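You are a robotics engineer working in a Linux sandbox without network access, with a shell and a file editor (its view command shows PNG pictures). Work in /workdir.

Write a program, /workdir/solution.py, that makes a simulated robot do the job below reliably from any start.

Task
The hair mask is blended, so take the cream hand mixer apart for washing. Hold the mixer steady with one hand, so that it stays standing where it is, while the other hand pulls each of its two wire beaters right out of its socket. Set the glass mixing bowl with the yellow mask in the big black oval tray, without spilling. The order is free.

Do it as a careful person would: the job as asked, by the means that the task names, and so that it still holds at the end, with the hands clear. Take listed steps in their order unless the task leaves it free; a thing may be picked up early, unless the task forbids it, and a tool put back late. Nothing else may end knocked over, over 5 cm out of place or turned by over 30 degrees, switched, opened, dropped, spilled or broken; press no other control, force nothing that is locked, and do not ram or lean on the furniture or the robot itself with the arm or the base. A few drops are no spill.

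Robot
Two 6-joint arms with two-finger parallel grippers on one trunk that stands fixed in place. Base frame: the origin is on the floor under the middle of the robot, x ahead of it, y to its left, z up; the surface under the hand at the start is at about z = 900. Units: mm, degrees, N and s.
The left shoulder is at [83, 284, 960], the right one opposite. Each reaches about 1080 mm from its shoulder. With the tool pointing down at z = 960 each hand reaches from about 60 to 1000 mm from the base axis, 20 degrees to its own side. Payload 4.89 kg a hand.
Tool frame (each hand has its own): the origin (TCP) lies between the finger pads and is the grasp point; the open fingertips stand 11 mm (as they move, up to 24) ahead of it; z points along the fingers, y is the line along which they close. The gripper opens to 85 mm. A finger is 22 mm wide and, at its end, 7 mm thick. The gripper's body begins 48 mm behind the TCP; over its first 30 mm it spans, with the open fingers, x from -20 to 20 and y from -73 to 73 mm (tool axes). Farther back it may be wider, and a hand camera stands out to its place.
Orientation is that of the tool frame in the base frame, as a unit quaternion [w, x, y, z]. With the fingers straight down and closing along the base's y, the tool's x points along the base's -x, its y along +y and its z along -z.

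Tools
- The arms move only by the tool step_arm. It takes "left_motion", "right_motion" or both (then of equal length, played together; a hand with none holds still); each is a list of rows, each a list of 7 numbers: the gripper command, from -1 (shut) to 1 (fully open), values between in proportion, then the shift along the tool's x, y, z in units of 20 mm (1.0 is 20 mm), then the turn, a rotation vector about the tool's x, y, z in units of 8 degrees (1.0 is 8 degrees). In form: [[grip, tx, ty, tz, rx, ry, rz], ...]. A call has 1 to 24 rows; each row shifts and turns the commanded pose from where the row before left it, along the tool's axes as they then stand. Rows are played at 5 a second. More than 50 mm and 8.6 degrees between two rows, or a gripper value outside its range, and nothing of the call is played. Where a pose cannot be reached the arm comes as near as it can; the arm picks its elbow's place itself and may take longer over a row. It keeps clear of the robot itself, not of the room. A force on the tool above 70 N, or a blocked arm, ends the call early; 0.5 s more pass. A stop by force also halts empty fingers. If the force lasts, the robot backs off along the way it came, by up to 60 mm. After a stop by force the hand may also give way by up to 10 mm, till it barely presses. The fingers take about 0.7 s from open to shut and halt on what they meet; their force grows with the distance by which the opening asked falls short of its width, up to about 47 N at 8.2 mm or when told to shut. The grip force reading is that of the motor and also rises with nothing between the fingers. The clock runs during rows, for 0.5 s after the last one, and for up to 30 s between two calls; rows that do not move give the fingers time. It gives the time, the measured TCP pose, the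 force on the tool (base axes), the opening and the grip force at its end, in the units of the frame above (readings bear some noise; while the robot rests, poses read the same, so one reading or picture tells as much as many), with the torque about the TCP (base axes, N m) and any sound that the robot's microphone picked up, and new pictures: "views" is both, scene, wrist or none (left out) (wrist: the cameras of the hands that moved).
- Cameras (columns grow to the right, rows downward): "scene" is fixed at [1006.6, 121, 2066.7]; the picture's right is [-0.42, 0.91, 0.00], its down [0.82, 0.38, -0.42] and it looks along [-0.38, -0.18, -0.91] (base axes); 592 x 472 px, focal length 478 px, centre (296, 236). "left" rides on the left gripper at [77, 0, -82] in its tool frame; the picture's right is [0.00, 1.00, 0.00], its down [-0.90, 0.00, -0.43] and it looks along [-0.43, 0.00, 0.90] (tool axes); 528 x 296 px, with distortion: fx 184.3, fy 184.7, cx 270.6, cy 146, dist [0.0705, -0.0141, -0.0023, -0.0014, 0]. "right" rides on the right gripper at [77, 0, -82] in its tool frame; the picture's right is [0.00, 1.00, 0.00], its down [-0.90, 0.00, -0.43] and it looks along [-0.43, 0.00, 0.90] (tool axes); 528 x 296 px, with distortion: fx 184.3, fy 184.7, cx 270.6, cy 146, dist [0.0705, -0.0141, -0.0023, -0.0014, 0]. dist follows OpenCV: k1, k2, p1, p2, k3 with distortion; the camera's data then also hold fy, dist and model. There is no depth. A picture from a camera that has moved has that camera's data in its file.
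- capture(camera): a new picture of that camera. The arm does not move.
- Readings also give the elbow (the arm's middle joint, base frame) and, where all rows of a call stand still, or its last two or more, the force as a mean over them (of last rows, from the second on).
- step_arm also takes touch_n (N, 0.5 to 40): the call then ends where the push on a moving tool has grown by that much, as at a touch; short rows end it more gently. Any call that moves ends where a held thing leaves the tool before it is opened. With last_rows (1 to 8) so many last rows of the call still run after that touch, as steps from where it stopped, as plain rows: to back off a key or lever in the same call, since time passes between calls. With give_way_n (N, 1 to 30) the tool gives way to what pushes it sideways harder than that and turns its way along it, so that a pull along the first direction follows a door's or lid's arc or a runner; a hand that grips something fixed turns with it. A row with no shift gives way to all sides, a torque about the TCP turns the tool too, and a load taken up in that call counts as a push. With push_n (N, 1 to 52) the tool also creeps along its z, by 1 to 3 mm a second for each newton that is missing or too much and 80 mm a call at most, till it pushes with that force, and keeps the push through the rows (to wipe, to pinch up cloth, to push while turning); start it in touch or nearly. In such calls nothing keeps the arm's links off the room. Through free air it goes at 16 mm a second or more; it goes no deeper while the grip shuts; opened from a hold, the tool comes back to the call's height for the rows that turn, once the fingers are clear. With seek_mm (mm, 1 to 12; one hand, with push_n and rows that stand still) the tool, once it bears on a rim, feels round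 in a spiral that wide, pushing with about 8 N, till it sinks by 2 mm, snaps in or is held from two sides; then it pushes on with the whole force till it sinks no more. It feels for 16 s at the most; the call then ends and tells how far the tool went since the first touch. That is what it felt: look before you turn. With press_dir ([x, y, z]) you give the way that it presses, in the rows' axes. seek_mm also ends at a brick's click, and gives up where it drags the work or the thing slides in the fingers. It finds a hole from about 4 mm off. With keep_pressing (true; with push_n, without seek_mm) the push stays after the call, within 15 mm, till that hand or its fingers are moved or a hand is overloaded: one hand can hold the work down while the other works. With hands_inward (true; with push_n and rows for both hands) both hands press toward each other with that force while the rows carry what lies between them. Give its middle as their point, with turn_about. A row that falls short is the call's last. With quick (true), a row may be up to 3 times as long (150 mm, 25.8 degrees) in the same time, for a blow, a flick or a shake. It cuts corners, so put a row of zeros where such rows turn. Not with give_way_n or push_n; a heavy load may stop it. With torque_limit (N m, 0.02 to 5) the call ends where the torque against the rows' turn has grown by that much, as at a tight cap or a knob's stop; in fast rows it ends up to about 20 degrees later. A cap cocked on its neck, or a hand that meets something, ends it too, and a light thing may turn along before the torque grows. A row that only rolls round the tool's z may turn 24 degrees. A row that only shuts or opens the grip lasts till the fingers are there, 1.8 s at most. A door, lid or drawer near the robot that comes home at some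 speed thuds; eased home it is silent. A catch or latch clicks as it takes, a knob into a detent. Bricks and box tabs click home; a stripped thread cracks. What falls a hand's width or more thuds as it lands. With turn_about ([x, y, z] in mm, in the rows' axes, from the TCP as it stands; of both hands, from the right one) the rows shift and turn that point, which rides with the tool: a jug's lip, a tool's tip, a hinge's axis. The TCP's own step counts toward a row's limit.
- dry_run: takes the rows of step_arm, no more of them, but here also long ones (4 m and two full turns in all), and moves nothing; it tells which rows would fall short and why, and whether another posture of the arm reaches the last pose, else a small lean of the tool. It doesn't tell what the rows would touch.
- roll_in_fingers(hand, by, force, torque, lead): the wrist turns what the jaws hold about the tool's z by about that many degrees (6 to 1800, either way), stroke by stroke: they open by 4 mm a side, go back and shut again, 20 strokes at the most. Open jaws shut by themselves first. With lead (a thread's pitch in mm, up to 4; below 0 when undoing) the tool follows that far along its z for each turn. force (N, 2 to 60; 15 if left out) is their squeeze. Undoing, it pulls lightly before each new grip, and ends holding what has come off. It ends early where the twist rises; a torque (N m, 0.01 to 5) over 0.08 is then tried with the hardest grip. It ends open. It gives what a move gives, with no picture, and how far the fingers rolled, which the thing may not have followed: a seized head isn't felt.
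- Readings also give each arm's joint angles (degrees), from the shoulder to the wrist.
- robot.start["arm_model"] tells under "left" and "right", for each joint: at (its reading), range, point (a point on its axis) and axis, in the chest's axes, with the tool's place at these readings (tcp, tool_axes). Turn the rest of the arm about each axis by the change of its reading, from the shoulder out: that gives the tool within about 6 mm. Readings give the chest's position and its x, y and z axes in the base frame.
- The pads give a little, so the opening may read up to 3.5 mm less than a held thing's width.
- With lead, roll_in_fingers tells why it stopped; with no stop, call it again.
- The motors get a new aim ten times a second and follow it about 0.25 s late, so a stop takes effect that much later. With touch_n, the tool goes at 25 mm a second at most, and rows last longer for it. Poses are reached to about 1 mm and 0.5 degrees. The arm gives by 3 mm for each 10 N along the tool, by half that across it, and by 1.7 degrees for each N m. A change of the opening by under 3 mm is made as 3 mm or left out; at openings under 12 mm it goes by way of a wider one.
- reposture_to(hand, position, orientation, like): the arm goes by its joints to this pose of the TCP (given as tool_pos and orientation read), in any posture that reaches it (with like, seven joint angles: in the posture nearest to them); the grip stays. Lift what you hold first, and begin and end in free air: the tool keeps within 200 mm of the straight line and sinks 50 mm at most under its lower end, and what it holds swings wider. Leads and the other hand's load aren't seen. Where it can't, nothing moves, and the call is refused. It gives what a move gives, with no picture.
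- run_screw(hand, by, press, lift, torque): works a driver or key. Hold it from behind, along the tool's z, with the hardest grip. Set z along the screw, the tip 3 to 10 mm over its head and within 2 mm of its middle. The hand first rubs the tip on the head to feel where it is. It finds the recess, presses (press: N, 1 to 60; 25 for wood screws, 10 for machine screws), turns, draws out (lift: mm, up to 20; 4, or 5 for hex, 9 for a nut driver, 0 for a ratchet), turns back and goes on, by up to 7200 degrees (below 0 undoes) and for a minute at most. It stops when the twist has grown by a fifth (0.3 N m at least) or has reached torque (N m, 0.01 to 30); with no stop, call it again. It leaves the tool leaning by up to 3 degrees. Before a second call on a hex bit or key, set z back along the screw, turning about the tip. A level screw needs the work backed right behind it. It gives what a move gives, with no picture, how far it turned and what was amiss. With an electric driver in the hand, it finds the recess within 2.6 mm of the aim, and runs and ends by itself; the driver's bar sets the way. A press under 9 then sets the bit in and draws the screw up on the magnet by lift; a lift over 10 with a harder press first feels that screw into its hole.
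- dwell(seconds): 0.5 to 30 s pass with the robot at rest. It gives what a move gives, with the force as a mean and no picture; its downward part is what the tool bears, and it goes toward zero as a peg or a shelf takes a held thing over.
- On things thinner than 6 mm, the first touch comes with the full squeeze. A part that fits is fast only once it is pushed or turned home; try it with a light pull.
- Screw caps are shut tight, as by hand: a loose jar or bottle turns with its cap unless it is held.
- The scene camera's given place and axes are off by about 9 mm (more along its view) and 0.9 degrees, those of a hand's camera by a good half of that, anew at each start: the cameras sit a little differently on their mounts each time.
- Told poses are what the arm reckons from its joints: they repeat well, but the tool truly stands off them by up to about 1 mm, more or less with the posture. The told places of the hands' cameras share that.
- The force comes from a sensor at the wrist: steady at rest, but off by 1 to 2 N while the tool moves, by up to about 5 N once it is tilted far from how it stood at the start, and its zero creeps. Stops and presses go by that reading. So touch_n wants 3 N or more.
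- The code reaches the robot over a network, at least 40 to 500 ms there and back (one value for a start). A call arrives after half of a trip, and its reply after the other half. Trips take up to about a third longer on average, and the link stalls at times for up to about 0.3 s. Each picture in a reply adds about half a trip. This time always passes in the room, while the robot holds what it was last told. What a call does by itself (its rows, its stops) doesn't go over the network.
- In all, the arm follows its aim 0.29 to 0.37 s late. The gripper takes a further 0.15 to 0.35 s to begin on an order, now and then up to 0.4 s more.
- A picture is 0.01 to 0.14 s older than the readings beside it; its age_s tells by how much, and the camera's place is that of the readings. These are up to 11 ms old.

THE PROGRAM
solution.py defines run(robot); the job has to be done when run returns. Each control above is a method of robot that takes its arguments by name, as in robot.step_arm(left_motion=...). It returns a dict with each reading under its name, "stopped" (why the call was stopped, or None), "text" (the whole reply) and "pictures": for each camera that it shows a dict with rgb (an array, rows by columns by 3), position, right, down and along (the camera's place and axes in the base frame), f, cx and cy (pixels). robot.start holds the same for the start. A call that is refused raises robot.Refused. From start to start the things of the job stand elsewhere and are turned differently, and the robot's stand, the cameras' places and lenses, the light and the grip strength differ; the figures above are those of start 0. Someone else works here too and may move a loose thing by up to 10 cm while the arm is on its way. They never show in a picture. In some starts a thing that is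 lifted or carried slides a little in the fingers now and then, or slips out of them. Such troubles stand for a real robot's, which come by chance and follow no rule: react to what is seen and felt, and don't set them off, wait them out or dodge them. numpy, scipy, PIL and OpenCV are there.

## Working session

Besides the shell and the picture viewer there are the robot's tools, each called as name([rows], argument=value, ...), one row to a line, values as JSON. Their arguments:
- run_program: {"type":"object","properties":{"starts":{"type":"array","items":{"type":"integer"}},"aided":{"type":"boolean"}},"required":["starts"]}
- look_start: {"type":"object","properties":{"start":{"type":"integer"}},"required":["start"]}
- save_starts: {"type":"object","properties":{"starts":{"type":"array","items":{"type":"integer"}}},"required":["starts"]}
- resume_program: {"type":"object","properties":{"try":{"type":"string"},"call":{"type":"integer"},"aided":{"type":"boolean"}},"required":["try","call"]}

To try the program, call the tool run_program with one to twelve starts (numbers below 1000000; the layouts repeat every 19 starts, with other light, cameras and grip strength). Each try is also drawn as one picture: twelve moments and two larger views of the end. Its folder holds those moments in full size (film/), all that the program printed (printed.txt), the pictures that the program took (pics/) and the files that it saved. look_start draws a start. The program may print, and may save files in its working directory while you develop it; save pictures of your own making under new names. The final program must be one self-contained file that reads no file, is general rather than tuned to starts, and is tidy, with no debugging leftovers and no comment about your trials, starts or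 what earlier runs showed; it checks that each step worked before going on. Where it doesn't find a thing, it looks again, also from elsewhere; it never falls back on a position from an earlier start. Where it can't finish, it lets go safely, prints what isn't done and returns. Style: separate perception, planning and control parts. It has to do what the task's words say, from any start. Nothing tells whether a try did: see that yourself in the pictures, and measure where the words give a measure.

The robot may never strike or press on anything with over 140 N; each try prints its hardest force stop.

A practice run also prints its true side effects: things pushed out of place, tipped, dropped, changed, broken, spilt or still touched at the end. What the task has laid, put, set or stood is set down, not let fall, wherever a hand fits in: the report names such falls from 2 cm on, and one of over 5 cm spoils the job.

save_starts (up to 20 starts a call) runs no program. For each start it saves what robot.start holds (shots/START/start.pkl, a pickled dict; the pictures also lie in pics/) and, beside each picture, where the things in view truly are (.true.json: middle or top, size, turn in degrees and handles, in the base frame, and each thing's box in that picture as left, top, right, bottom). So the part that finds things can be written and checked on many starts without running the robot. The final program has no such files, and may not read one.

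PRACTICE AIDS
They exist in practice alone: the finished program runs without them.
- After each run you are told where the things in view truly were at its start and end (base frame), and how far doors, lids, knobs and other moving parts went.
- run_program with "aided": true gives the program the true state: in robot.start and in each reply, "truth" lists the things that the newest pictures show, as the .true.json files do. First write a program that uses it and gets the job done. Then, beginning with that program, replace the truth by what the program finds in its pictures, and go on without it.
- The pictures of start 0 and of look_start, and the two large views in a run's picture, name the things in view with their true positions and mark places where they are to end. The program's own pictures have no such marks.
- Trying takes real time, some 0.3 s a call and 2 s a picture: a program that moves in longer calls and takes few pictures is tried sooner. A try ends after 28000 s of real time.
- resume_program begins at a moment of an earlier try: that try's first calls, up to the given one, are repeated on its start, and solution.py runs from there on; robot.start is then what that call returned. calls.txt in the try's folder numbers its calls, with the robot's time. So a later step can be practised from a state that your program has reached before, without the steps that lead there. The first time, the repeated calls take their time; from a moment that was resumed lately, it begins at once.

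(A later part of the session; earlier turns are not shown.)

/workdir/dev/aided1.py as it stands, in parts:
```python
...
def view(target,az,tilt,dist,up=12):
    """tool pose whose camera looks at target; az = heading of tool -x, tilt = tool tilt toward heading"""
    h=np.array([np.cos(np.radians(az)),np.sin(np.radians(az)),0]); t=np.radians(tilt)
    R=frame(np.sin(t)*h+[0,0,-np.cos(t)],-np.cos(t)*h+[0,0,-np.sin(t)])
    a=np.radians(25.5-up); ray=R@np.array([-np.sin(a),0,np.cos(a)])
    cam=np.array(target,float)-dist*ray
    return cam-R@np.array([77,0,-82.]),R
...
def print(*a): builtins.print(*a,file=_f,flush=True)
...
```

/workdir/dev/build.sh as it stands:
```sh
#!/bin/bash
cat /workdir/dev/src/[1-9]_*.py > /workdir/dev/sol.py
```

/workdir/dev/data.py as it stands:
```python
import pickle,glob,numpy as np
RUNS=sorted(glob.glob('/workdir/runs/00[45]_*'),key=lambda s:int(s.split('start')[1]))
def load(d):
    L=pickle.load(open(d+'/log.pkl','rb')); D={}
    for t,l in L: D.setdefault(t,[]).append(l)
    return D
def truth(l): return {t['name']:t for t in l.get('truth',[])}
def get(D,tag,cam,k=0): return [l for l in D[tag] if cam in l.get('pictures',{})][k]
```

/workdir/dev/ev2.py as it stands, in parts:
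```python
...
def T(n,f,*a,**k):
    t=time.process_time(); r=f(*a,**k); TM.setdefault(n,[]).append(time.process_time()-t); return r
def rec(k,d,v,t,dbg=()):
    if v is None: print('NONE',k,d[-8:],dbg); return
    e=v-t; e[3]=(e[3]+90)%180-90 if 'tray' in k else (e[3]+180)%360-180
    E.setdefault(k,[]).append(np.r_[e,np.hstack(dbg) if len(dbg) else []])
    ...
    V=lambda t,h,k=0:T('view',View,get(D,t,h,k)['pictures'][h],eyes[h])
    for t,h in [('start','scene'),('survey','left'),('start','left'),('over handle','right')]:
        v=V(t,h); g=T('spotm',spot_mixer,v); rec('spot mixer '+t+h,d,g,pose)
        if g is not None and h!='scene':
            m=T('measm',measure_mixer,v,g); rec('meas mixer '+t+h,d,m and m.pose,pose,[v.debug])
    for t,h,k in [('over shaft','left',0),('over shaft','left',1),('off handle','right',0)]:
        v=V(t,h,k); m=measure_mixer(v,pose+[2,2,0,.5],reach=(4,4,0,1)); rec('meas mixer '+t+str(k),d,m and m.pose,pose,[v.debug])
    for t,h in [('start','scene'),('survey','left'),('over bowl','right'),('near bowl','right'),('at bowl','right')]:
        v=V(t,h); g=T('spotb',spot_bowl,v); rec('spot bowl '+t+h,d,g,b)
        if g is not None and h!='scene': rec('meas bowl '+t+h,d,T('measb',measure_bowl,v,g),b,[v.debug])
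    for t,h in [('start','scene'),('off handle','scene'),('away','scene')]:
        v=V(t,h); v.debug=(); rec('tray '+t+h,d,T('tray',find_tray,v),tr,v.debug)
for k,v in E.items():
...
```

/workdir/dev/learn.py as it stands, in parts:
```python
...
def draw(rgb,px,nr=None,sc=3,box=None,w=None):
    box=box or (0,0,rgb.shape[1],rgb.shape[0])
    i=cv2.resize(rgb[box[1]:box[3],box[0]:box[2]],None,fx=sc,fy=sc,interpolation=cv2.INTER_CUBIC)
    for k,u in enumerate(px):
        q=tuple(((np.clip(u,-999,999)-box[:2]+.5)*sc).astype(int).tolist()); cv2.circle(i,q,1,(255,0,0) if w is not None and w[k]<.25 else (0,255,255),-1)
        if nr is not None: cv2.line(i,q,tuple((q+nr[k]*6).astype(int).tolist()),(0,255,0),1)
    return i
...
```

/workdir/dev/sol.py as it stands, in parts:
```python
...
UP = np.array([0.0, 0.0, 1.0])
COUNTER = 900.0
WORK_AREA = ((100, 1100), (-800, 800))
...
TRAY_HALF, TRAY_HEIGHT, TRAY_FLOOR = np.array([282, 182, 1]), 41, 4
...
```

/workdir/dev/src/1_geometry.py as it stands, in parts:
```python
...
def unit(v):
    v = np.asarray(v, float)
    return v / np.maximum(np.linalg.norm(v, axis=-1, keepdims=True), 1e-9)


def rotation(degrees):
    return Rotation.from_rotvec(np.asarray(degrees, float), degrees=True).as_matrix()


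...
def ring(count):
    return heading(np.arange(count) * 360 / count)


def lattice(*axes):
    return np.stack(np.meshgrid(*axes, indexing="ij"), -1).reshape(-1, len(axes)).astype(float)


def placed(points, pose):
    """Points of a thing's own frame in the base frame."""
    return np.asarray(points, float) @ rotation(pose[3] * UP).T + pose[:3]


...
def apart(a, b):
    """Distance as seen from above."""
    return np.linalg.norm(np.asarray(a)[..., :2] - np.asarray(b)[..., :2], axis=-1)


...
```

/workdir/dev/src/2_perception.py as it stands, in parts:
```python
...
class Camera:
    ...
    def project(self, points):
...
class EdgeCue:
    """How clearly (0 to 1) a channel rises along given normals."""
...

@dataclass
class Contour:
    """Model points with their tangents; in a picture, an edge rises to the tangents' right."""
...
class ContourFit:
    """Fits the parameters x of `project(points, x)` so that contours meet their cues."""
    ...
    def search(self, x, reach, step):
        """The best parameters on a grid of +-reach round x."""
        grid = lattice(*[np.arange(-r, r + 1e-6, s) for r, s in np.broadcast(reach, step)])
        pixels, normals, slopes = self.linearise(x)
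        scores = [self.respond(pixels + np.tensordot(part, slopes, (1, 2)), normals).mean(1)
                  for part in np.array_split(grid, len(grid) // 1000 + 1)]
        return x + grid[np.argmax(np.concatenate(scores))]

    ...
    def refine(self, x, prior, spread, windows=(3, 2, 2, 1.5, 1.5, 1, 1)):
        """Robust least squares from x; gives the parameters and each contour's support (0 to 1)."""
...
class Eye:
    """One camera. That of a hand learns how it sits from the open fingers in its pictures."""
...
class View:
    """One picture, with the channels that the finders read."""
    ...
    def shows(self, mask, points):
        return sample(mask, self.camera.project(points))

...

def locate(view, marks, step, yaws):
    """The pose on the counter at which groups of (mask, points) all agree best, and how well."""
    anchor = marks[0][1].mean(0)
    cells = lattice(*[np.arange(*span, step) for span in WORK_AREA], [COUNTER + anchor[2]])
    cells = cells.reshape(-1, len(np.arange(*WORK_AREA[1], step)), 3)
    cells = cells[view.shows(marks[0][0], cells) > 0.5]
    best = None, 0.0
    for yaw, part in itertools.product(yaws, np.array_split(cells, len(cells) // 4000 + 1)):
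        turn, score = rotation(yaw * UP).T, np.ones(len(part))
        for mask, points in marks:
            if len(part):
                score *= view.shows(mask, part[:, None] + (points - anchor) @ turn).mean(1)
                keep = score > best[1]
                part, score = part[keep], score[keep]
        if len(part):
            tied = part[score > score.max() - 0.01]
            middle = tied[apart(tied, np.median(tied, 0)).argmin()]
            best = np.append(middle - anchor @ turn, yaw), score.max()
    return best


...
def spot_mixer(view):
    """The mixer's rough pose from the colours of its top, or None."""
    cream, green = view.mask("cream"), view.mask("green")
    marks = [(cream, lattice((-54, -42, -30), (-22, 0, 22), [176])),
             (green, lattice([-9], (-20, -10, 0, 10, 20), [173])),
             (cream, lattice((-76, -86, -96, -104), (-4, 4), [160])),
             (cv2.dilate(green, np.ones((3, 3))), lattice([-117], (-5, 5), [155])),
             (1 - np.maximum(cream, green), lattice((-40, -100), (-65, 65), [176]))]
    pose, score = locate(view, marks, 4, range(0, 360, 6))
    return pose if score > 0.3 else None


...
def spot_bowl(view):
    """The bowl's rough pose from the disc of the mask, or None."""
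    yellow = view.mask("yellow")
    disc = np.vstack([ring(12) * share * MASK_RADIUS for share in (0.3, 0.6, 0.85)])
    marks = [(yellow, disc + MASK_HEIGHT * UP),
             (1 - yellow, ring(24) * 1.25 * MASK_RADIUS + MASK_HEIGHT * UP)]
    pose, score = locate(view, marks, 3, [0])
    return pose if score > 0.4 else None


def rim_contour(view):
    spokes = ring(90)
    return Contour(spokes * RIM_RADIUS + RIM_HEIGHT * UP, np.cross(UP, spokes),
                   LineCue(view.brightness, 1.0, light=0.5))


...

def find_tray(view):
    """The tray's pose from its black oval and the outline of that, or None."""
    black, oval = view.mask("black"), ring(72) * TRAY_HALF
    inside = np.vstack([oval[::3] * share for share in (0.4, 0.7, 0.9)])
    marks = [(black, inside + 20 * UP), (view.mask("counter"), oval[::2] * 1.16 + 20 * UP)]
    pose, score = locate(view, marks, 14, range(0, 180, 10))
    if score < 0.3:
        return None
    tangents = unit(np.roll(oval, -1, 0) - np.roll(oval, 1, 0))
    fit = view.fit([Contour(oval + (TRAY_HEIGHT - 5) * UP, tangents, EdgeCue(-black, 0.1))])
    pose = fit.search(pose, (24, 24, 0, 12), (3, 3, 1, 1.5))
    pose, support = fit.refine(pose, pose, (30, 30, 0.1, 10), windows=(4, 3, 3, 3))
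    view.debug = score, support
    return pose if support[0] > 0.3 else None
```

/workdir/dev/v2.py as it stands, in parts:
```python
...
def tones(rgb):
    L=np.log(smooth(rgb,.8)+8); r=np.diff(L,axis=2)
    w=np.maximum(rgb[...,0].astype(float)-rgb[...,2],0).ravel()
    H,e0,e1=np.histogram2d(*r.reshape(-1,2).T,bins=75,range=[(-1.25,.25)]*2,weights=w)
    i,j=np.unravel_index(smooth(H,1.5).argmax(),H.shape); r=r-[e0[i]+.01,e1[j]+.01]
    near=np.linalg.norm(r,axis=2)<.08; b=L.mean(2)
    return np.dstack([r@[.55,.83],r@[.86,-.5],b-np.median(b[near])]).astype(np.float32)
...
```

```bash
cd /workdir/dev && python - <<'E'
s=open('src/2_perception.py').read()
a=s.index("def locate("); b=s.index("@dataclass\nclass Mixer")
s=s[:a]+'''def locate(view, marks, step, yaws, least):
    """The pose on the counter at which groups of (mask, points) all agree best, or None."""
    anchor = marks[0][1].mean(0)
    cells = lattice(*[np.arange(*span, step) for span in WORK_AREA], [COUNTER + anchor[2]])
    cells = cells[view.shows(marks[0][0], cells.reshape(-1, WORK_AREA[1][1] // step, 3)).ravel() > 0.5]
    found = []
    for yaw in yaws:
        turn = rotation(yaw * UP).T
        places, scores = cells[:30000], np.ones(len(cells[:30000]))
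        for mask, points in marks:
            if len(places):
                scores = scores * view.shows(mask, places[:, None] + (points - anchor) @ turn).mean(1)
                places, scores = places[scores > least], scores[scores > least]
        found.append(np.column_stack([places - anchor @ turn, np.full(len(places), yaw), scores]))
    found = np.vstack(found)
    if not len(found):
        return None
    best = found[found[:, 4].argmax()]
    found[:, 3] = best[3] + (found[:, 3] - best[3] + 180) % 360 - 180
    ties = (found[:, 4] > 0.93 * best[4]) & (apart(found, best) < 40) & (abs(found[:, 3] - best[3]) < 25)
    view.score = best[4]
    return found[ties, :4].mean(0)


'''+s[b:]
s=s.replace("cells.reshape(-1, WORK_AREA[1][1] // step, 3)).ravel() > 0.5]","cells.reshape(-1, len(np.arange(*WORK_AREA[1], step)), 3)).ravel() > 0.5]")
s=s.replace("""    pose, score = locate(view, marks, 4, range(0, 360, 6))
    return pose if score > 0.3 else None""","""    return locate(view, marks, 4, range(0, 360, 5), 0.3)""")
s=s.replace("""    pose, score = locate(view, marks, 3, [0])
    return pose if score > 0.4 else None""","""    return locate(view, marks, 3, [0], 0.4)""")
a=s.index("def find_tray(")
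s=s[:a]+'''def measure_held_bowl(view, expected, tcp, axes):
    """Where the underside of a bowl held by its rim is, given where it would be unslipped; or None."""
    def moved(points, x):
        return tcp + axes @ x[:3] + (placed(points, expected) - tcp) @ rotation(axes @ x[3:]).T

    camera = view.camera
    fit = ContourFit([rim_contour(view)], lambda points, x: camera.project(moved(points, x)))
    x = fit.search(np.array([0, 0, 6.0, 0, 0, 0]), (0, 0, 12, 3, 3, 0), (1, 1, 1, 1, 1, 1))
    x, support = fit.refine(x, x * (0, 0, 1, 1, 1, 0), (2, 1, 10, 2, 2, 1))
    view.debug = support, x
    return np.append(moved(np.zeros(3), x), 0) if support[0] > 0.3 else None


def spot_tray(view):
    """The tray's rough pose from its black oval, or None."""
    oval = ring(36) * TRAY_HALF
    inside = np.vstack([oval[::2] * share for share in (0.4, 0.7, 0.9)])
    marks = [(view.mask("black"), inside + 20 * UP), (view.mask("counter"), oval * 1.16 + 20 * UP)]
    return locate(view, marks, 14, range(0, 180, 10), 0.3)


def measure_tray(view, guess):
    """The tray's pose near a guess, from its outline against the counter, or None."""
    oval = ring(72) * TRAY_HALF
    tangents = unit(np.roll(oval, -1, 0) - np.roll(oval, 1, 0))
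    cue = EdgeCue(view.mask("counter") - view.mask("black"), 0.3)
    fit = view.fit([Contour(oval + (TRAY_HEIGHT - 5) * UP, -tangents, cue)])
    pose = fit.search(guess, (36, 36, 0, 12), (4, 4, 1, 2))
    pose, support = fit.refine(pose, pose, (30, 30, 0.1, 10), windows=(4, 3, 3, 3))
    view.debug = support
    return pose if support[0] > 0.25 else None


'''
open('src/2_perception.py','w').write(s)
s=open('ev2.py').read()
s=s.replace("v=V(t,h); v.debug=(); rec('tray '+t+h,d,T('tray',find_tray,v),tr,v.debug)","""v=V(t,h); g=T('tray',spot_tray,v); rec('spot tray '+t+h,d,g,tr,[getattr(v,'score',0)])
        if g is not None: rec('tray '+t+h,d,measure_tray(v,g),tr,[v.debug])
    l0=get(D,'at bowl','right'); rel=b[:3]-l0['right_tool_pos']
    for t,k in [('lift',0)]+[('carry',k) for k in range(5)]:
        l=get(D,t,'right',k); v=V(t,'right',k); tcp=np.array(l['right_tool_pos']); ax=Rotation.from_quat(l['right_orientation'],scalar_first=True).as_matrix()
        tb=truth(l).get('glass mixing bowl')
        if tb: rec('held %s%d'%(t,k),d,T('held',measure_held_bowl,v,np.r_[tcp+rel,0],tcp,ax),np.r_[tb['centre'],0]-[0,0,37,0],v.debug)""")
s=s.replace("rec('spot mixer '+t+h,d,g,pose)","rec('spot mixer '+t+h,d,g,pose,[getattr(v,'score',0)])").replace("rec('spot bowl '+t+h,d,g,b)","rec('spot bowl '+t+h,d,g,b,[getattr(v,'score',0)])").replace("('start','left'),","").replace("('over shaft','left',1),","")
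open('ev2.py','w').write(s)
E
./build.sh; python ev2.py | grep -v uncal
```

```text
NONE tray startscene 4_start1 [array([0.05])]
NONE tray off handlescene 4_start1 [array([0.09])]
NONE tray awayscene 4_start1 [array([0.07])]
NONE tray startscene 4_start2 [array([0.03])]
NONE tray off handlescene 4_start2 [array([0.03])]
NONE tray awayscene 4_start2 [array([0.1])]
NONE tray startscene 4_start3 [array([0.06])]
NONE tray off handlescene 4_start3 [array([0.09])]
NONE tray awayscene 4_start3 [array([0.07])]
NONE tray startscene 4_start4 [array([0.08])]
NONE tray off handlescene 4_start4 [array([0.11])]
NONE tray awayscene 4_start4 [array([0.07])]
NONE tray startscene 4_start5 [array([0.04])]
NONE tray off handlescene 4_start5 [array([0.06])]
NONE tray awayscene 4_start5 [array([0.06])]
NONE tray startscene 4_start6 [array([0.05])]
NONE tray off handlescene 4_start6 [array([0.13])]
NONE tray awayscene 4_start6 [array([0.06])]
NONE tray startscene 4_start7 [array([0.07])]
NONE tray off handlescene 4_start7 [array([0.07])]
NONE tray awayscene 4_start7 [array([0.06])]
NONE tray startscene 4_start8 [array([0.03])]
NONE tray off handlescene 4_start8 [array([0.02])]
NONE tray awayscene 4_start8 [array([0.05])]
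NONE tray startscene 5_start9 [array([0.04])]
NONE tray off handlescene 5_start9 [array([0.06])]
NONE tray awayscene 5_start9 [array([0.09])]
NONE tray startscene _start10 [array([0.03])]
NONE tray off handlescene _start10 [array([0.08])]
NONE tray awayscene _start10 [array([0.09])]
NONE tray startscene _start11 [array([0.1])]
NONE tray off handlescene _start11 [array([0.13])]
NONE tray awayscene _start11 [array([0.11])]
NONE tray startscene _start12 [array([0.03])]
NONE tray off handlescene _start12 [array([0.04])]
NONE tray awayscene _start12 [array([0.08])]
NONE tray startscene _start13 [array([0.08])]
NONE tray off handlescene _start13 [array([0.1])]
NONE tray awayscene _start13 [array([0.05])]
NONE tray startscene _start14 [array([0.02])]
NONE tray off handlescene _start14 [array([0.04])]
NONE tray awayscene _start14 [array([0.06])]
NONE tray startscene _start15 [array([0.07])]
NONE tray off handlescene _start15 [array([0.06])]
NONE tray awayscene _start15 [array([0.07])]
NONE tray startscene _start16 [array([0.05])]
NONE tray off handlescene _start16 [array([0.06])]
NONE tray awayscene _start16 [array([0.06])]
NONE tray startscene _start17 [array([0.05])]
NONE tray off handlescene _start17 [array([0.08])]
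NONE tray awayscene _start17 [array([0.04])]
NONE tray startscene _start18 [array([0.03])]
NONE tray off handlescene _start18 [array([0.04])]
NONE tray awayscene _start18 [array([0.04])]
spot mixer startscene 18 
 mean [-1.87  0.46  0.    0.6   0.98]  min [-15.5  -16.85   0.    -2.78   0.86]  max [18.58 29.84  0.    4.44  1.  ]
spot mixer surveyleft 18 
 mean [-4.59  2.1   0.    1.1   1.  ]  min [-8.82 -0.8   0.   -0.29  1.  ]  max [-1.75  4.01  0.    3.33  1.  ]
meas mixer surveyleft 18 
 mean [-0.23  0.33  0.27 -0.31  0.58  0.56  0.53]  min [-1.66 -1.43 -0.44 -0.63  0.54  0.43  0.39]  max [ 1.43  2.3   1.15 -0.02  0.61  0.69  0.64]
spot mixer over handleright 18 
 mean [-0.85 -3.03  0.    0.4   1.  ]  min [-3.69 -6.4   0.   -1.43  1.  ]  max [ 3.55 -1.94  0.    1.43  1.  ]
meas mixer over handleright 18 
 mean [-0.51 -0.47  0.19 -0.06  0.59  0.54  0.57]  min [-2.02 -1.76 -0.88 -0.43  0.53  0.47  0.47]  max [0.63 1.75 0.75 0.21 0.62 0.6  0.63]
meas mixer over shaft0 18 
 mean [-0.35 -0.16 -0.13  0.16  0.49  0.61  0.5 ]  min [-1.87 -2.59 -0.72 -0.36  0.45  0.54  0.45]  max [0.85 2.32 0.74 0.69 0.53 0.68 0.54]
meas mixer off handle0 18 
 mean [-0.08 -0.45  0.2  -0.77  0.59  0.15  0.15]  min [-2.14 -1.95 -0.55 -2.11  0.51  0.08  0.04]  max [1.47 2.23 0.82 2.07 0.62 0.28 0.28]
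spot bowl startscene 18 
 mean [-1.23  1.75  0.    0.    0.96]  min [-16.8  -20.75   0.     0.     0.86]  max [13.31 32.14  0.    0.    1.  ]
spot bowl surveyleft 18 
 mean [ 0.95 -0.31  0.    0.    0.9 ]  min [-3.77 -4.18  0.    0.    0.84]  max [5.3  3.06 0.   0.   0.95]
meas bowl surveyleft 18 
 mean [ 0.6   0.37  0.23 -0.    0.68]  min [-1.46 -1.5  -1.17 -0.    0.5 ]  max [2.44 1.87 2.08 0.   0.76]
spot bowl over bowlright 18 
 mean [-2.73  1.11  0.    0.    1.  ]  min [-7.36 -2.06  0.    0.    0.98]  max [1.  4.5 0.  0.  1. ]
meas bowl over bowlright 18 
 mean [-0.24  0.54  0.09 -0.    0.63]  min [-1.05 -0.46 -1.39 -0.    0.51]  max [0.88 2.01 1.22 0.   0.69]
spot bowl near bowlright 18 
 mean [-2.27  1.75  0.    0.    0.99]  min [-6.86 -1.71  0.    0.    0.94]  max [0.8 5.  0.  0.  1. ]
meas bowl near bowlright 18 
 mean [ 0.2   0.46 -0.08  0.    0.62]  min [-0.99 -0.78 -1.08 -0.    0.54]  max [3.2  1.72 0.49 0.   0.68]
spot bowl at bowlright 18 
 mean [-2.    4.46  0.    0.    0.94]  min [-7.64 -0.05  0.    0.    0.9 ]  max [2.47 9.15 0.   0.   0.97]
meas bowl at bowlright 18 
 mean [-1.98  0.74 -0.17  0.    0.52]  min [-4.36 -0.52 -0.99 -0.    0.45]  max [1.27 2.49 0.59 0.   0.56]
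spot tray startscene 18 
 mean [-5.91  0.12  0.   -1.31  0.99]  min [-39.11 -23.5    0.    -4.5    0.94]  max [ 9.33 28.74  0.    0.67  1.  ]
spot tray off handlescene 18 
 mean [-3.32 -1.66  0.   -1.07  0.94]  min [-40.   -27.78   0.    -7.56   0.8 ]  max [15.56 30.    0.    5.5   1.  ]
spot tray awayscene 18 
 mean [-57.92  30.13   0.   -13.58   0.55]  min [-92.   -11.2    0.   -56.     0.51]  max [28.  98.   0.  38.   0.6]
held lift0 18 
 mean [ 2.85  1.32 -4.9   0.    0.56  0.15 -0.14  4.92 -1.77  0.23 -0.05]  min [-2.64 -1.16 -7.15  0.    0.47 -0.25 -0.97 -1.   -2.97 -1.29 -0.43]  max [ 5.94  4.8  -2.56  0.    0.63  1.08  1.1   8.37  0.1   2.81  0.13]
held carry0 18 
 mean [ 1.86  1.56 -3.43  0.    0.52  0.05  0.05  4.71 -1.33  0.52 -0.01]  min [-4.63 -1.09 -7.36  0.    0.46 -0.5  -0.82 -5.06 -3.15 -1.8  -0.18]  max [ 7.74  4.52  1.65  0.    0.59  0.44  0.78 17.03  1.81  2.56  0.26]
held carry1 18 
 mean [ 0.67 -0.29 -2.8   0.    0.57  0.13 -0.08  2.87 -0.48 -0.35 -0.05]  min [-4.42 -3.6  -8.02  0.    0.5  -0.43 -0.85 -3.19 -2.95 -1.5  -0.33]  max [ 7.47  2.04  2.51  0.    0.64  0.84  0.47 13.81  1.67  0.82  0.15]
held carry2 18 
 mean [ 0.2  -0.31 -2.58  0.    0.57  0.05 -0.03  2.52 -0.16 -0.13 -0.03]  min [-6.08 -3.01 -7.29  0.    0.49 -0.37 -0.68 -6.71 -2.82 -2.15 -0.31]  max [ 7.09  3.82  1.47  0.    0.63  0.63  0.39 15.51  3.32  2.79  0.18]
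held carry3 18 
 mean [ 0.55  0.77 -0.79  0.    0.57  0.1  -0.1   2.22 -1.02  0.37 -0.03]  min [-4.5  -2.01 -5.41  0.    0.51 -0.43 -0.7  -5.2  -3.34 -0.75 -0.28]  max [ 7.8   2.76  1.9   0.    0.65  0.76  0.43 15.91  1.88  1.99  0.19]
held carry4 18 
 mean [ 0.95  0.39 -1.8   0.    0.58  0.13 -0.04  3.15 -1.08  0.02 -0.06]  min [ -3.51  -3.83 -11.17   0.     0.49  -0.52  -0.76  -3.06  -3.04  -2.32  -0.28]  max [ 6.09  5.23  3.03  0.    0.7   0.65  0.91 13.94  0.3   2.78  0.26]
{'cal': (np.float64(0.07), np.float64(0.16)), 'view': (np.float64(0.04), np.float64(0.1)), 'spotm': (np.float64(0.38), np.float64(1.23)), 'measm': (np.float64(0.05), np.float64(0.06)), 'spotb': (np.float64(0.02), np.float64(0.05)), 'measb': (np.float64(0.02), np.float64(0.03)), 'tray': (np.float64(0.19), np.float64(0.24)), 'held': (np.float64(0.02), np.float64(0.03))}
```

```bash
cd /workdir/dev && sed -i 's/UP, -tangents, cue)/UP, tangents, cue)/' src/2_perception.py && ./build.sh && cat > v3.py <<'E'
from sol import *
from data import *
from learn import draw
M=np.load('M.npy'); ims=[]
for k in (2,6,11):
    D=load(RUNS[k]); e=Eye(); e.mount=M[2*k+1]; row=[]
    for t,j in [('lift',0),('carry',0),('carry',2)]:
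        l=get(D,t,'right',j); v=View(l['pictures']['right'],e); b=np.array(truth(l)['glass mixing bowl']['centre'])-[0,0,37]
        px=v.camera.project(ring(60)*83+b+[0,0,73.4]); px2=v.camera.project(ring(30)*54+b+[0,0,25])
        row.append(draw((255*(v.picture['rgb']/255)**.7).astype(np.uint8),np.vstack([px,px2]),None,2.3,(235,15,510,290)))
    ims.append(np.hstack(row))
cv2.imwrite('../tmp/a.png',np.vstack(ims)[...,::-1])
E
python v3.py; python - <<'E'
import sys; sys.path.insert(0,'/workdir/dev')
from data import *
for d in RUNS:
    L=pickle.load(open(d+'/log.pkl','rb')); t=[l for t,l in L if t=='touch'][-1]; c=[l for t,l in L if t=='carry'][-1]
    print(d[-8:], 'expected',round(c['right_tool_pos'][2]-(truth(c)['glass mixing bowl']['centre'][2]-941),1),'touch',t['right_tool_pos'][2],t['right_ft_force'][2],c['right_ft_force'][2])
E
```

```text
4_start1 expected 975.7 touch 977.3 -2.6 -4.7
4_start2 expected 972.7 touch 974.0 -2.3 -5.3
4_start3 expected 983.2 touch 983.4 -1.8 -3.7
4_start4 expected 973.2 touch 974.3 -2.5 -4.1
4_start5 expected 972.4 touch 972.7 -0.7 -2.8
4_start6 expected 973.1 touch 973.7 -0.6 -2.7
4_start7 expected 972.0 touch 973.3 -2.4 -3.7
4_start8 expected 973.3 touch 973.6 -3.2 -4.9
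5_start9 expected 972.7 touch 974.3 -1.4 -4.4
_start10 expected 972.7 touch 973.8 -0.4 -2.6
_start11 expected 973.5 touch 974.3 -1.7 -3.5
_start12 expected 972.7 touch 974.0 -4.0 -5.7
_start13 expected 972.9 touch 973.2 -2.4 -4.6
_start14 expected 972.9 touch 974.1 -3.0 -5.2
_start15 expected 973.1 touch 973.3 -1.8 -4.9
_start16 expected 989.5 touch 990.1 -1.5 1.9
_start17 expected 972.1 touch 973.2 -1.0 -3.3
_start18 expected 973.2 touch 974.9 -2.1 -4.0
```

View /workdir/tmp/a.png

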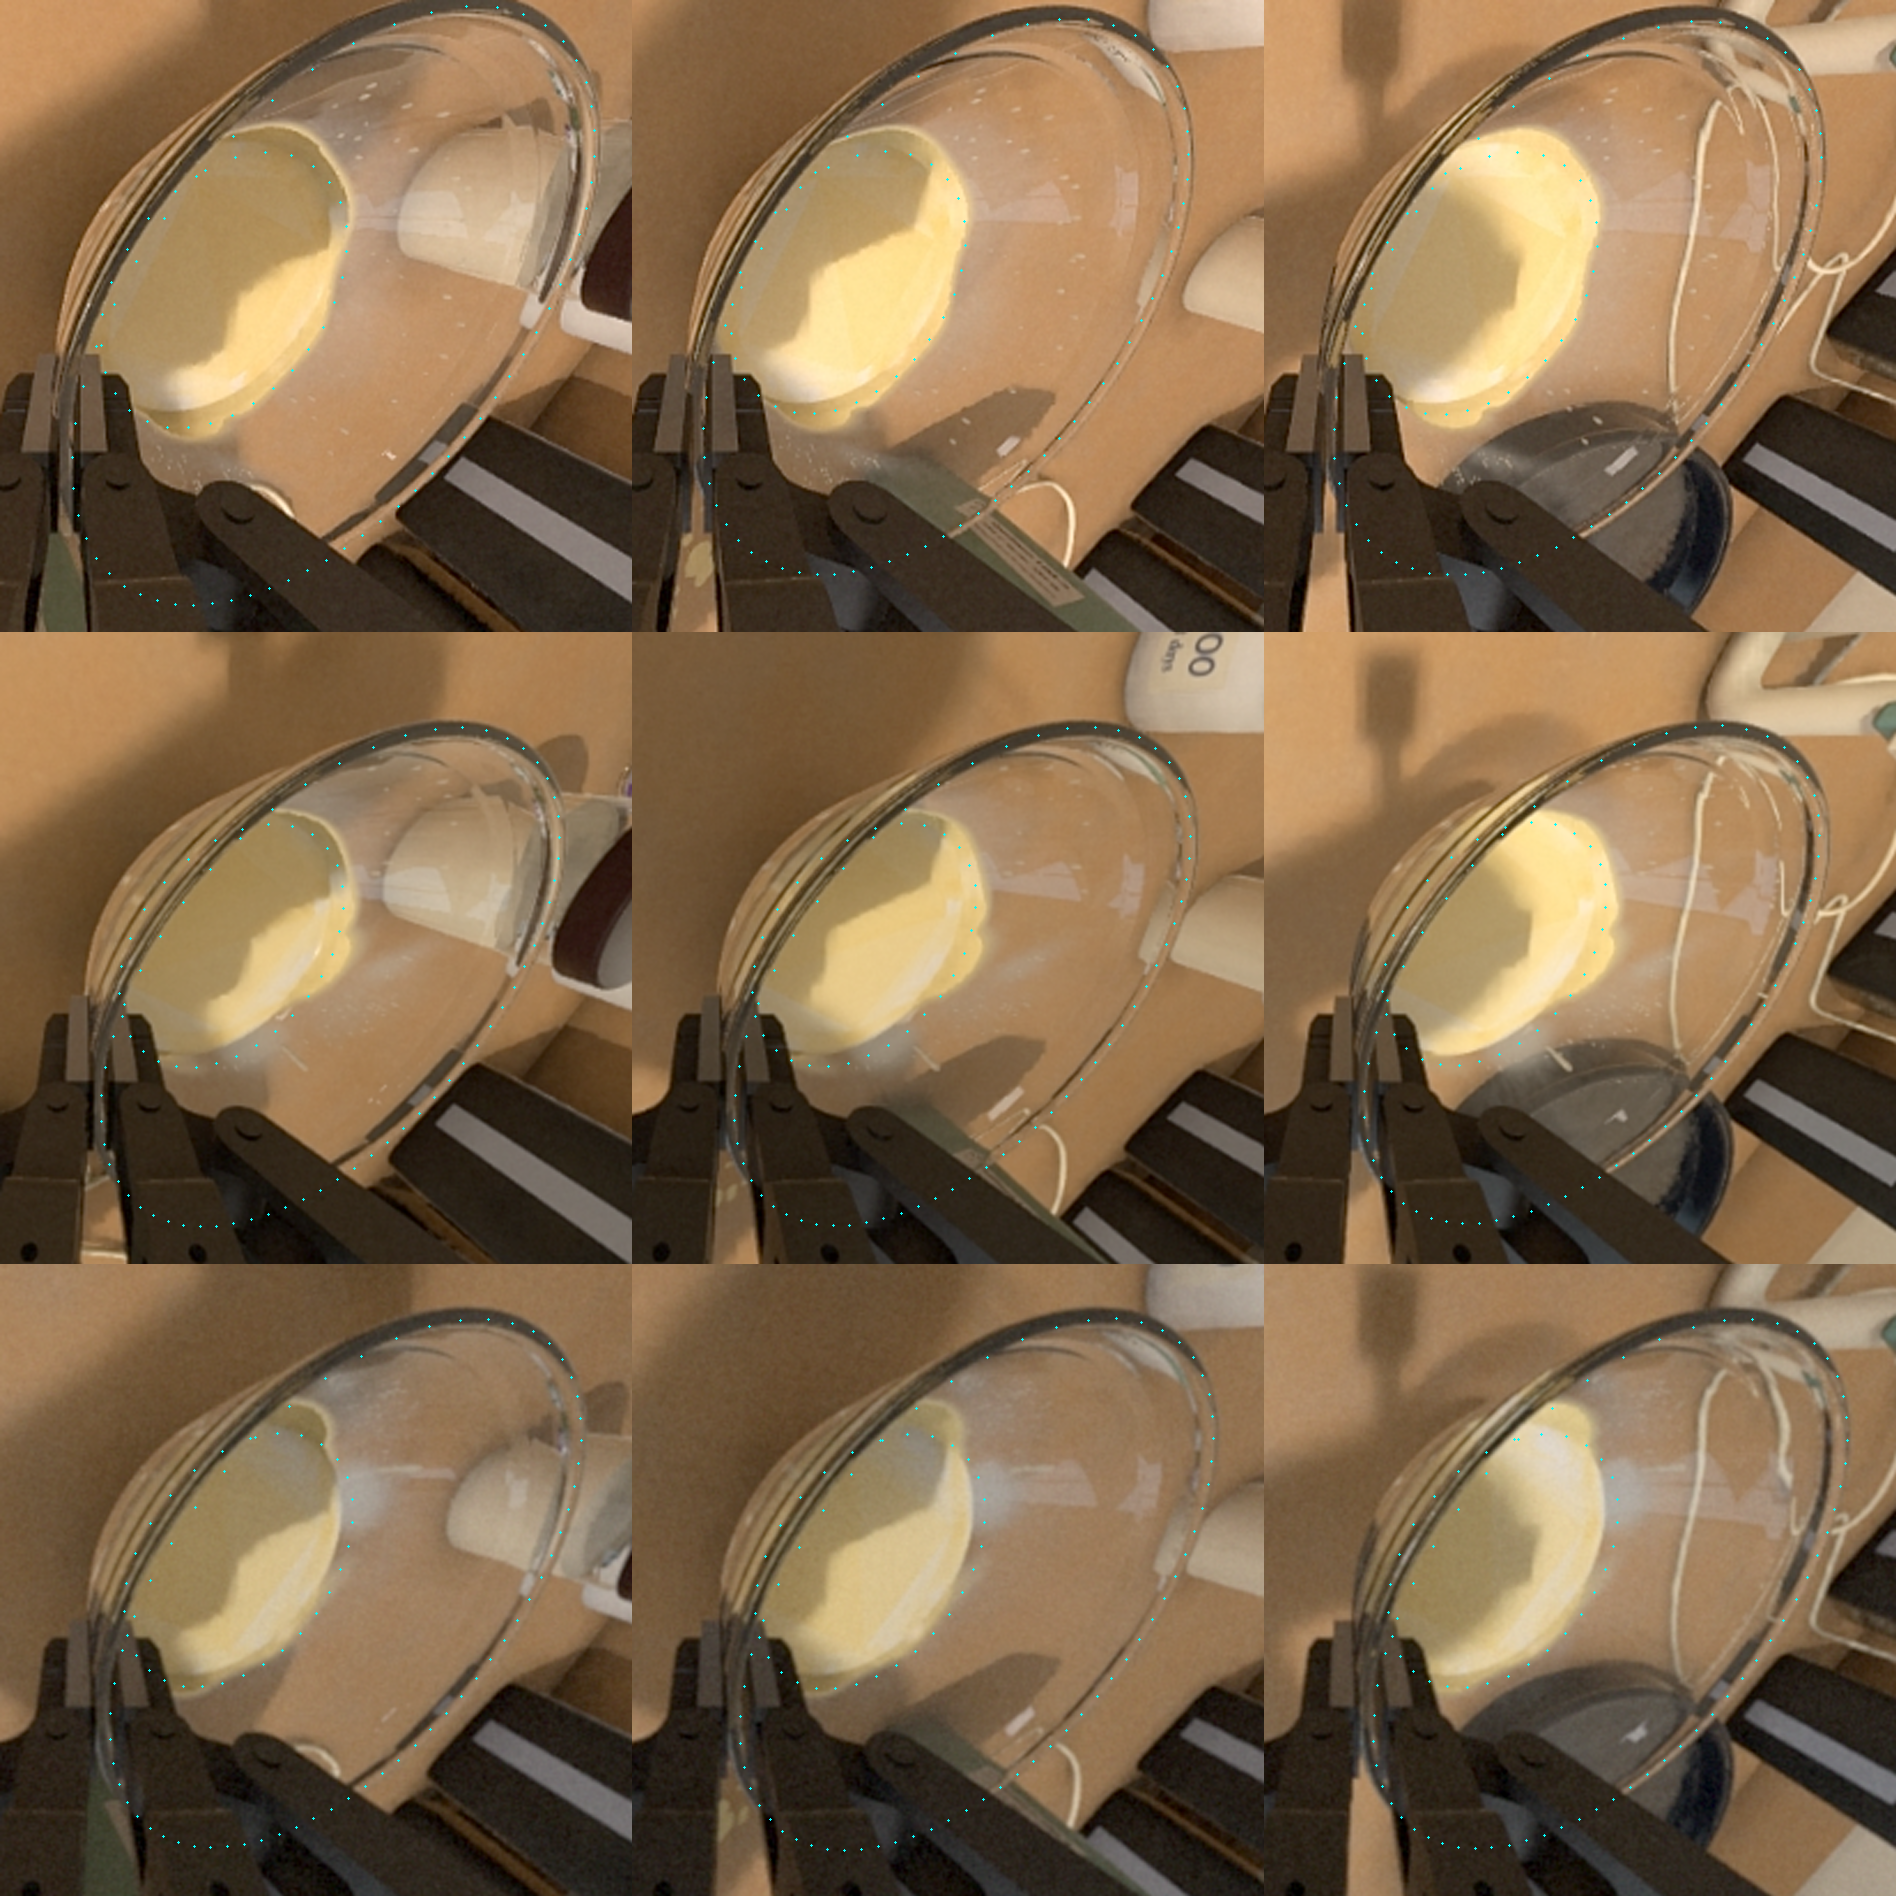

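```bash
cd /workdir/dev && cat > v4.py <<'E'
from sol import *
from data import *
np.set_printoptions(precision=1,suppress=True,linewidth=180)
M=np.load('M.npy'); ERR=[]
def pose(l): return np.array(l['right_tool_pos']),Rotation.from_quat(l['right_orientation'],scalar_first=True).as_matrix()
def yel(v): return np.clip(v.tones[...,1],0.03,0.12)
for k,d in enumerate(RUNS):
    D=load(d); e=Eye(); e.mount=M[2*k+1]
    l0=get(D,'lift','right'); v0=View(l0['pictures']['right'],e); b0=np.array(truth(l0)['glass mixing bowl']['centre'])-[0,0,37]; p0,R0=pose(l0)
    g=lattice(np.arange(-70,71,2),np.arange(-70,71,2),[25]); g=g[apart(g,[0,0])<70]; pts=(g+b0-p0)@R0
    ref=v0.shows(yel(v0),(pts@R0.T+p0)[None])[0]; out=[]
    for j in range(5):
        l=get(D,'carry','right',j); v=View(l['pictures']['right'],e); p,R=pose(l); b=np.array(truth(l)['glass mixing bowl']['centre'])-[0,0,37]
        S=np.arange(-4,30,.5); cur=v.shows(yel(v),(pts+S[:,None,None]*UP)@R.T+p)
        c=unit(cur-cur.mean(1,keepdims=True))@unit(ref-ref.mean()); t=((b-p)@R-(b0-p0)@R0)[2]
        out.append((t,S[c.argmax()],c.max()*100)); ERR.append(S[c.argmax()]-t)
    print(d[-8:],*np.array(out))
print(np.mean(ERR),np.std(ERR),np.abs(ERR).max())
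E
python v4.py;  python ev2.py | grep -A1 -E "^tray|NONE"
```

```text
4_start1 [ 0.6  1.  97.7] [ 0.1  0.5 96. ] [ 0.9  0.5 96.2] [ 4.2  3.5 87.1] [ 4.   3.  87.8]
4_start2 [ 1.1  1.5 94.1] [ 0.9  1.  94.7] [ 1.2  1.  94.4] [ 0.4 -0.5 76.9] [ 0.3  0.5 85.5]
4_start3 [ 9.   7.  94.7] [ 9.3  7.  94.1] [ 9.1  7.  93.7] [11.8  8.5 85.9] [12.  9. 87.]
4_start4 [-0.1  0.5 97. ] [ 0.4  0.5 96.5] [ 0.4  0.5 96.7] [ 0.2 -0.5 88.1] [-0.2  0.  88.5]
4_start5 [-0.9  0.5 96.1] [-0.3  0.5 95.6] [ 0.2  0.5 95.1] [-0.6  0.  86.5] [ 0.  -0.5 87.3]
4_start6 [ 0.  -0.5 97. ] [ 0.3  0.  97. ] [ 0.  -1.  97.5] [ 0.3 -1.5 90.7] [ 0.3 -1.5 91. ]
4_start7 [ 0.4  0.  97.3] [ 1.2  0.5 96.1] [ 1.2  1.  95.5] [ 1.1  0.  86.8] [ 0.8 -0.5 87.8]
4_start8 [ 0.   0.  95.3] [ 0.2  0.5 94.4] [ 0.3  0.5 94.8] [ 0.8  0.5 85. ] [ 0.5  1.  87.7]
5_start9 [-0.9  0.  97.1] [-0.6  0.  96.7] [-0.4  0.5 96.6] [ 0.1  0.  90.8] [-0.7  0.  91.4]
_start10 [ 0.3  0.5 98.8] [ 0.3  1.5 96.7] [ 0.5  1.  96.9] [ 0.5  0.5 89.8] [ 0.6  0.5 90.5]
_start11 [ 0.2  0.  97.8] [ 0.2  1.  96.8] [ 0.8  1.  96.9] [ 0.7  0.  90.9] [ 0.6 -0.5 86.4]
_start12 [-0.7  1.5 94.5] [-0.9  0.5 94.1] [-0.4  1.  93.8] [-0.5  0.  85.2] [-0.2  0.  85.4]
_start13 [ 0.4  0.5 98.1] [-0.2  1.  96.9] [-0.3  1.  97.1] [ 0.5  0.  91.2] [ 0.1 -1.  88.5]
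_start14 [ 0.3  0.  98.2] [-0.2 -0.5 97.3] [ 0.6  0.  97.2] [ 0.4 -1.  91.4] [-0.1 -1.5 88.4]
_start15 [ 0.3  0.5 95.6] [-0.2  1.5 93.8] [-0.1  0.5 95.9] [-0.6 -1.  90. ] [ 0.5 -0.5 90. ]
_start16 [21.2 24.  86.8] [21.  25.  94.3] [22.9 29.5 85.4] [22.8 29.5 88.2] [19.9 19.5 88.9]
_start17 [ 0.7  1.  93.9] [ 0.2  0.5 92.9] [ 0.9  0.5 92.5] [ 0.  -1.  85.1] [ 0.7 -1.5 85.2]
_start18 [ 0.3  0.5 98.9] [ 0.5  0.5 99.2] [ 0.3  0.5 97.9] [ 2.2  2.5 89.2] [ 2.3  1.5 87.2]
0.052634892063504427 1.4944846035643575 6.694603016380995
NONE tray awayscene 4_start2 [array([0.2])]
uncal 4_start4 right start
--
NONE tray awayscene 5_start9 [array([0.2])]
uncal _start10 right start
NONE tray awayscene _start11 [array([0.25])]
uncal _start14 right start
--
tray startscene 18 
 mean [-1.56  3.54 -0.01  0.49  0.66]  min [-28.28 -14.43  -0.05  -0.45   0.59]  max [13.05 29.66  0.03  1.57  0.7 ]
--
tray off handlescene 18 
 mean [-1.5   3.78 -0.01  0.34  0.65]  min [-28.49 -14.47  -0.06  -0.47   0.58]  max [13.6  29.91  0.02  1.42  0.68]
--
tray awayscene 15 
 mean [-7.8   7.64 -0.   -2.51  0.48]  min [-38.21 -14.35  -0.04 -10.62   0.25]  max [ 8.35 30.99  0.02  1.52  0.65]
```

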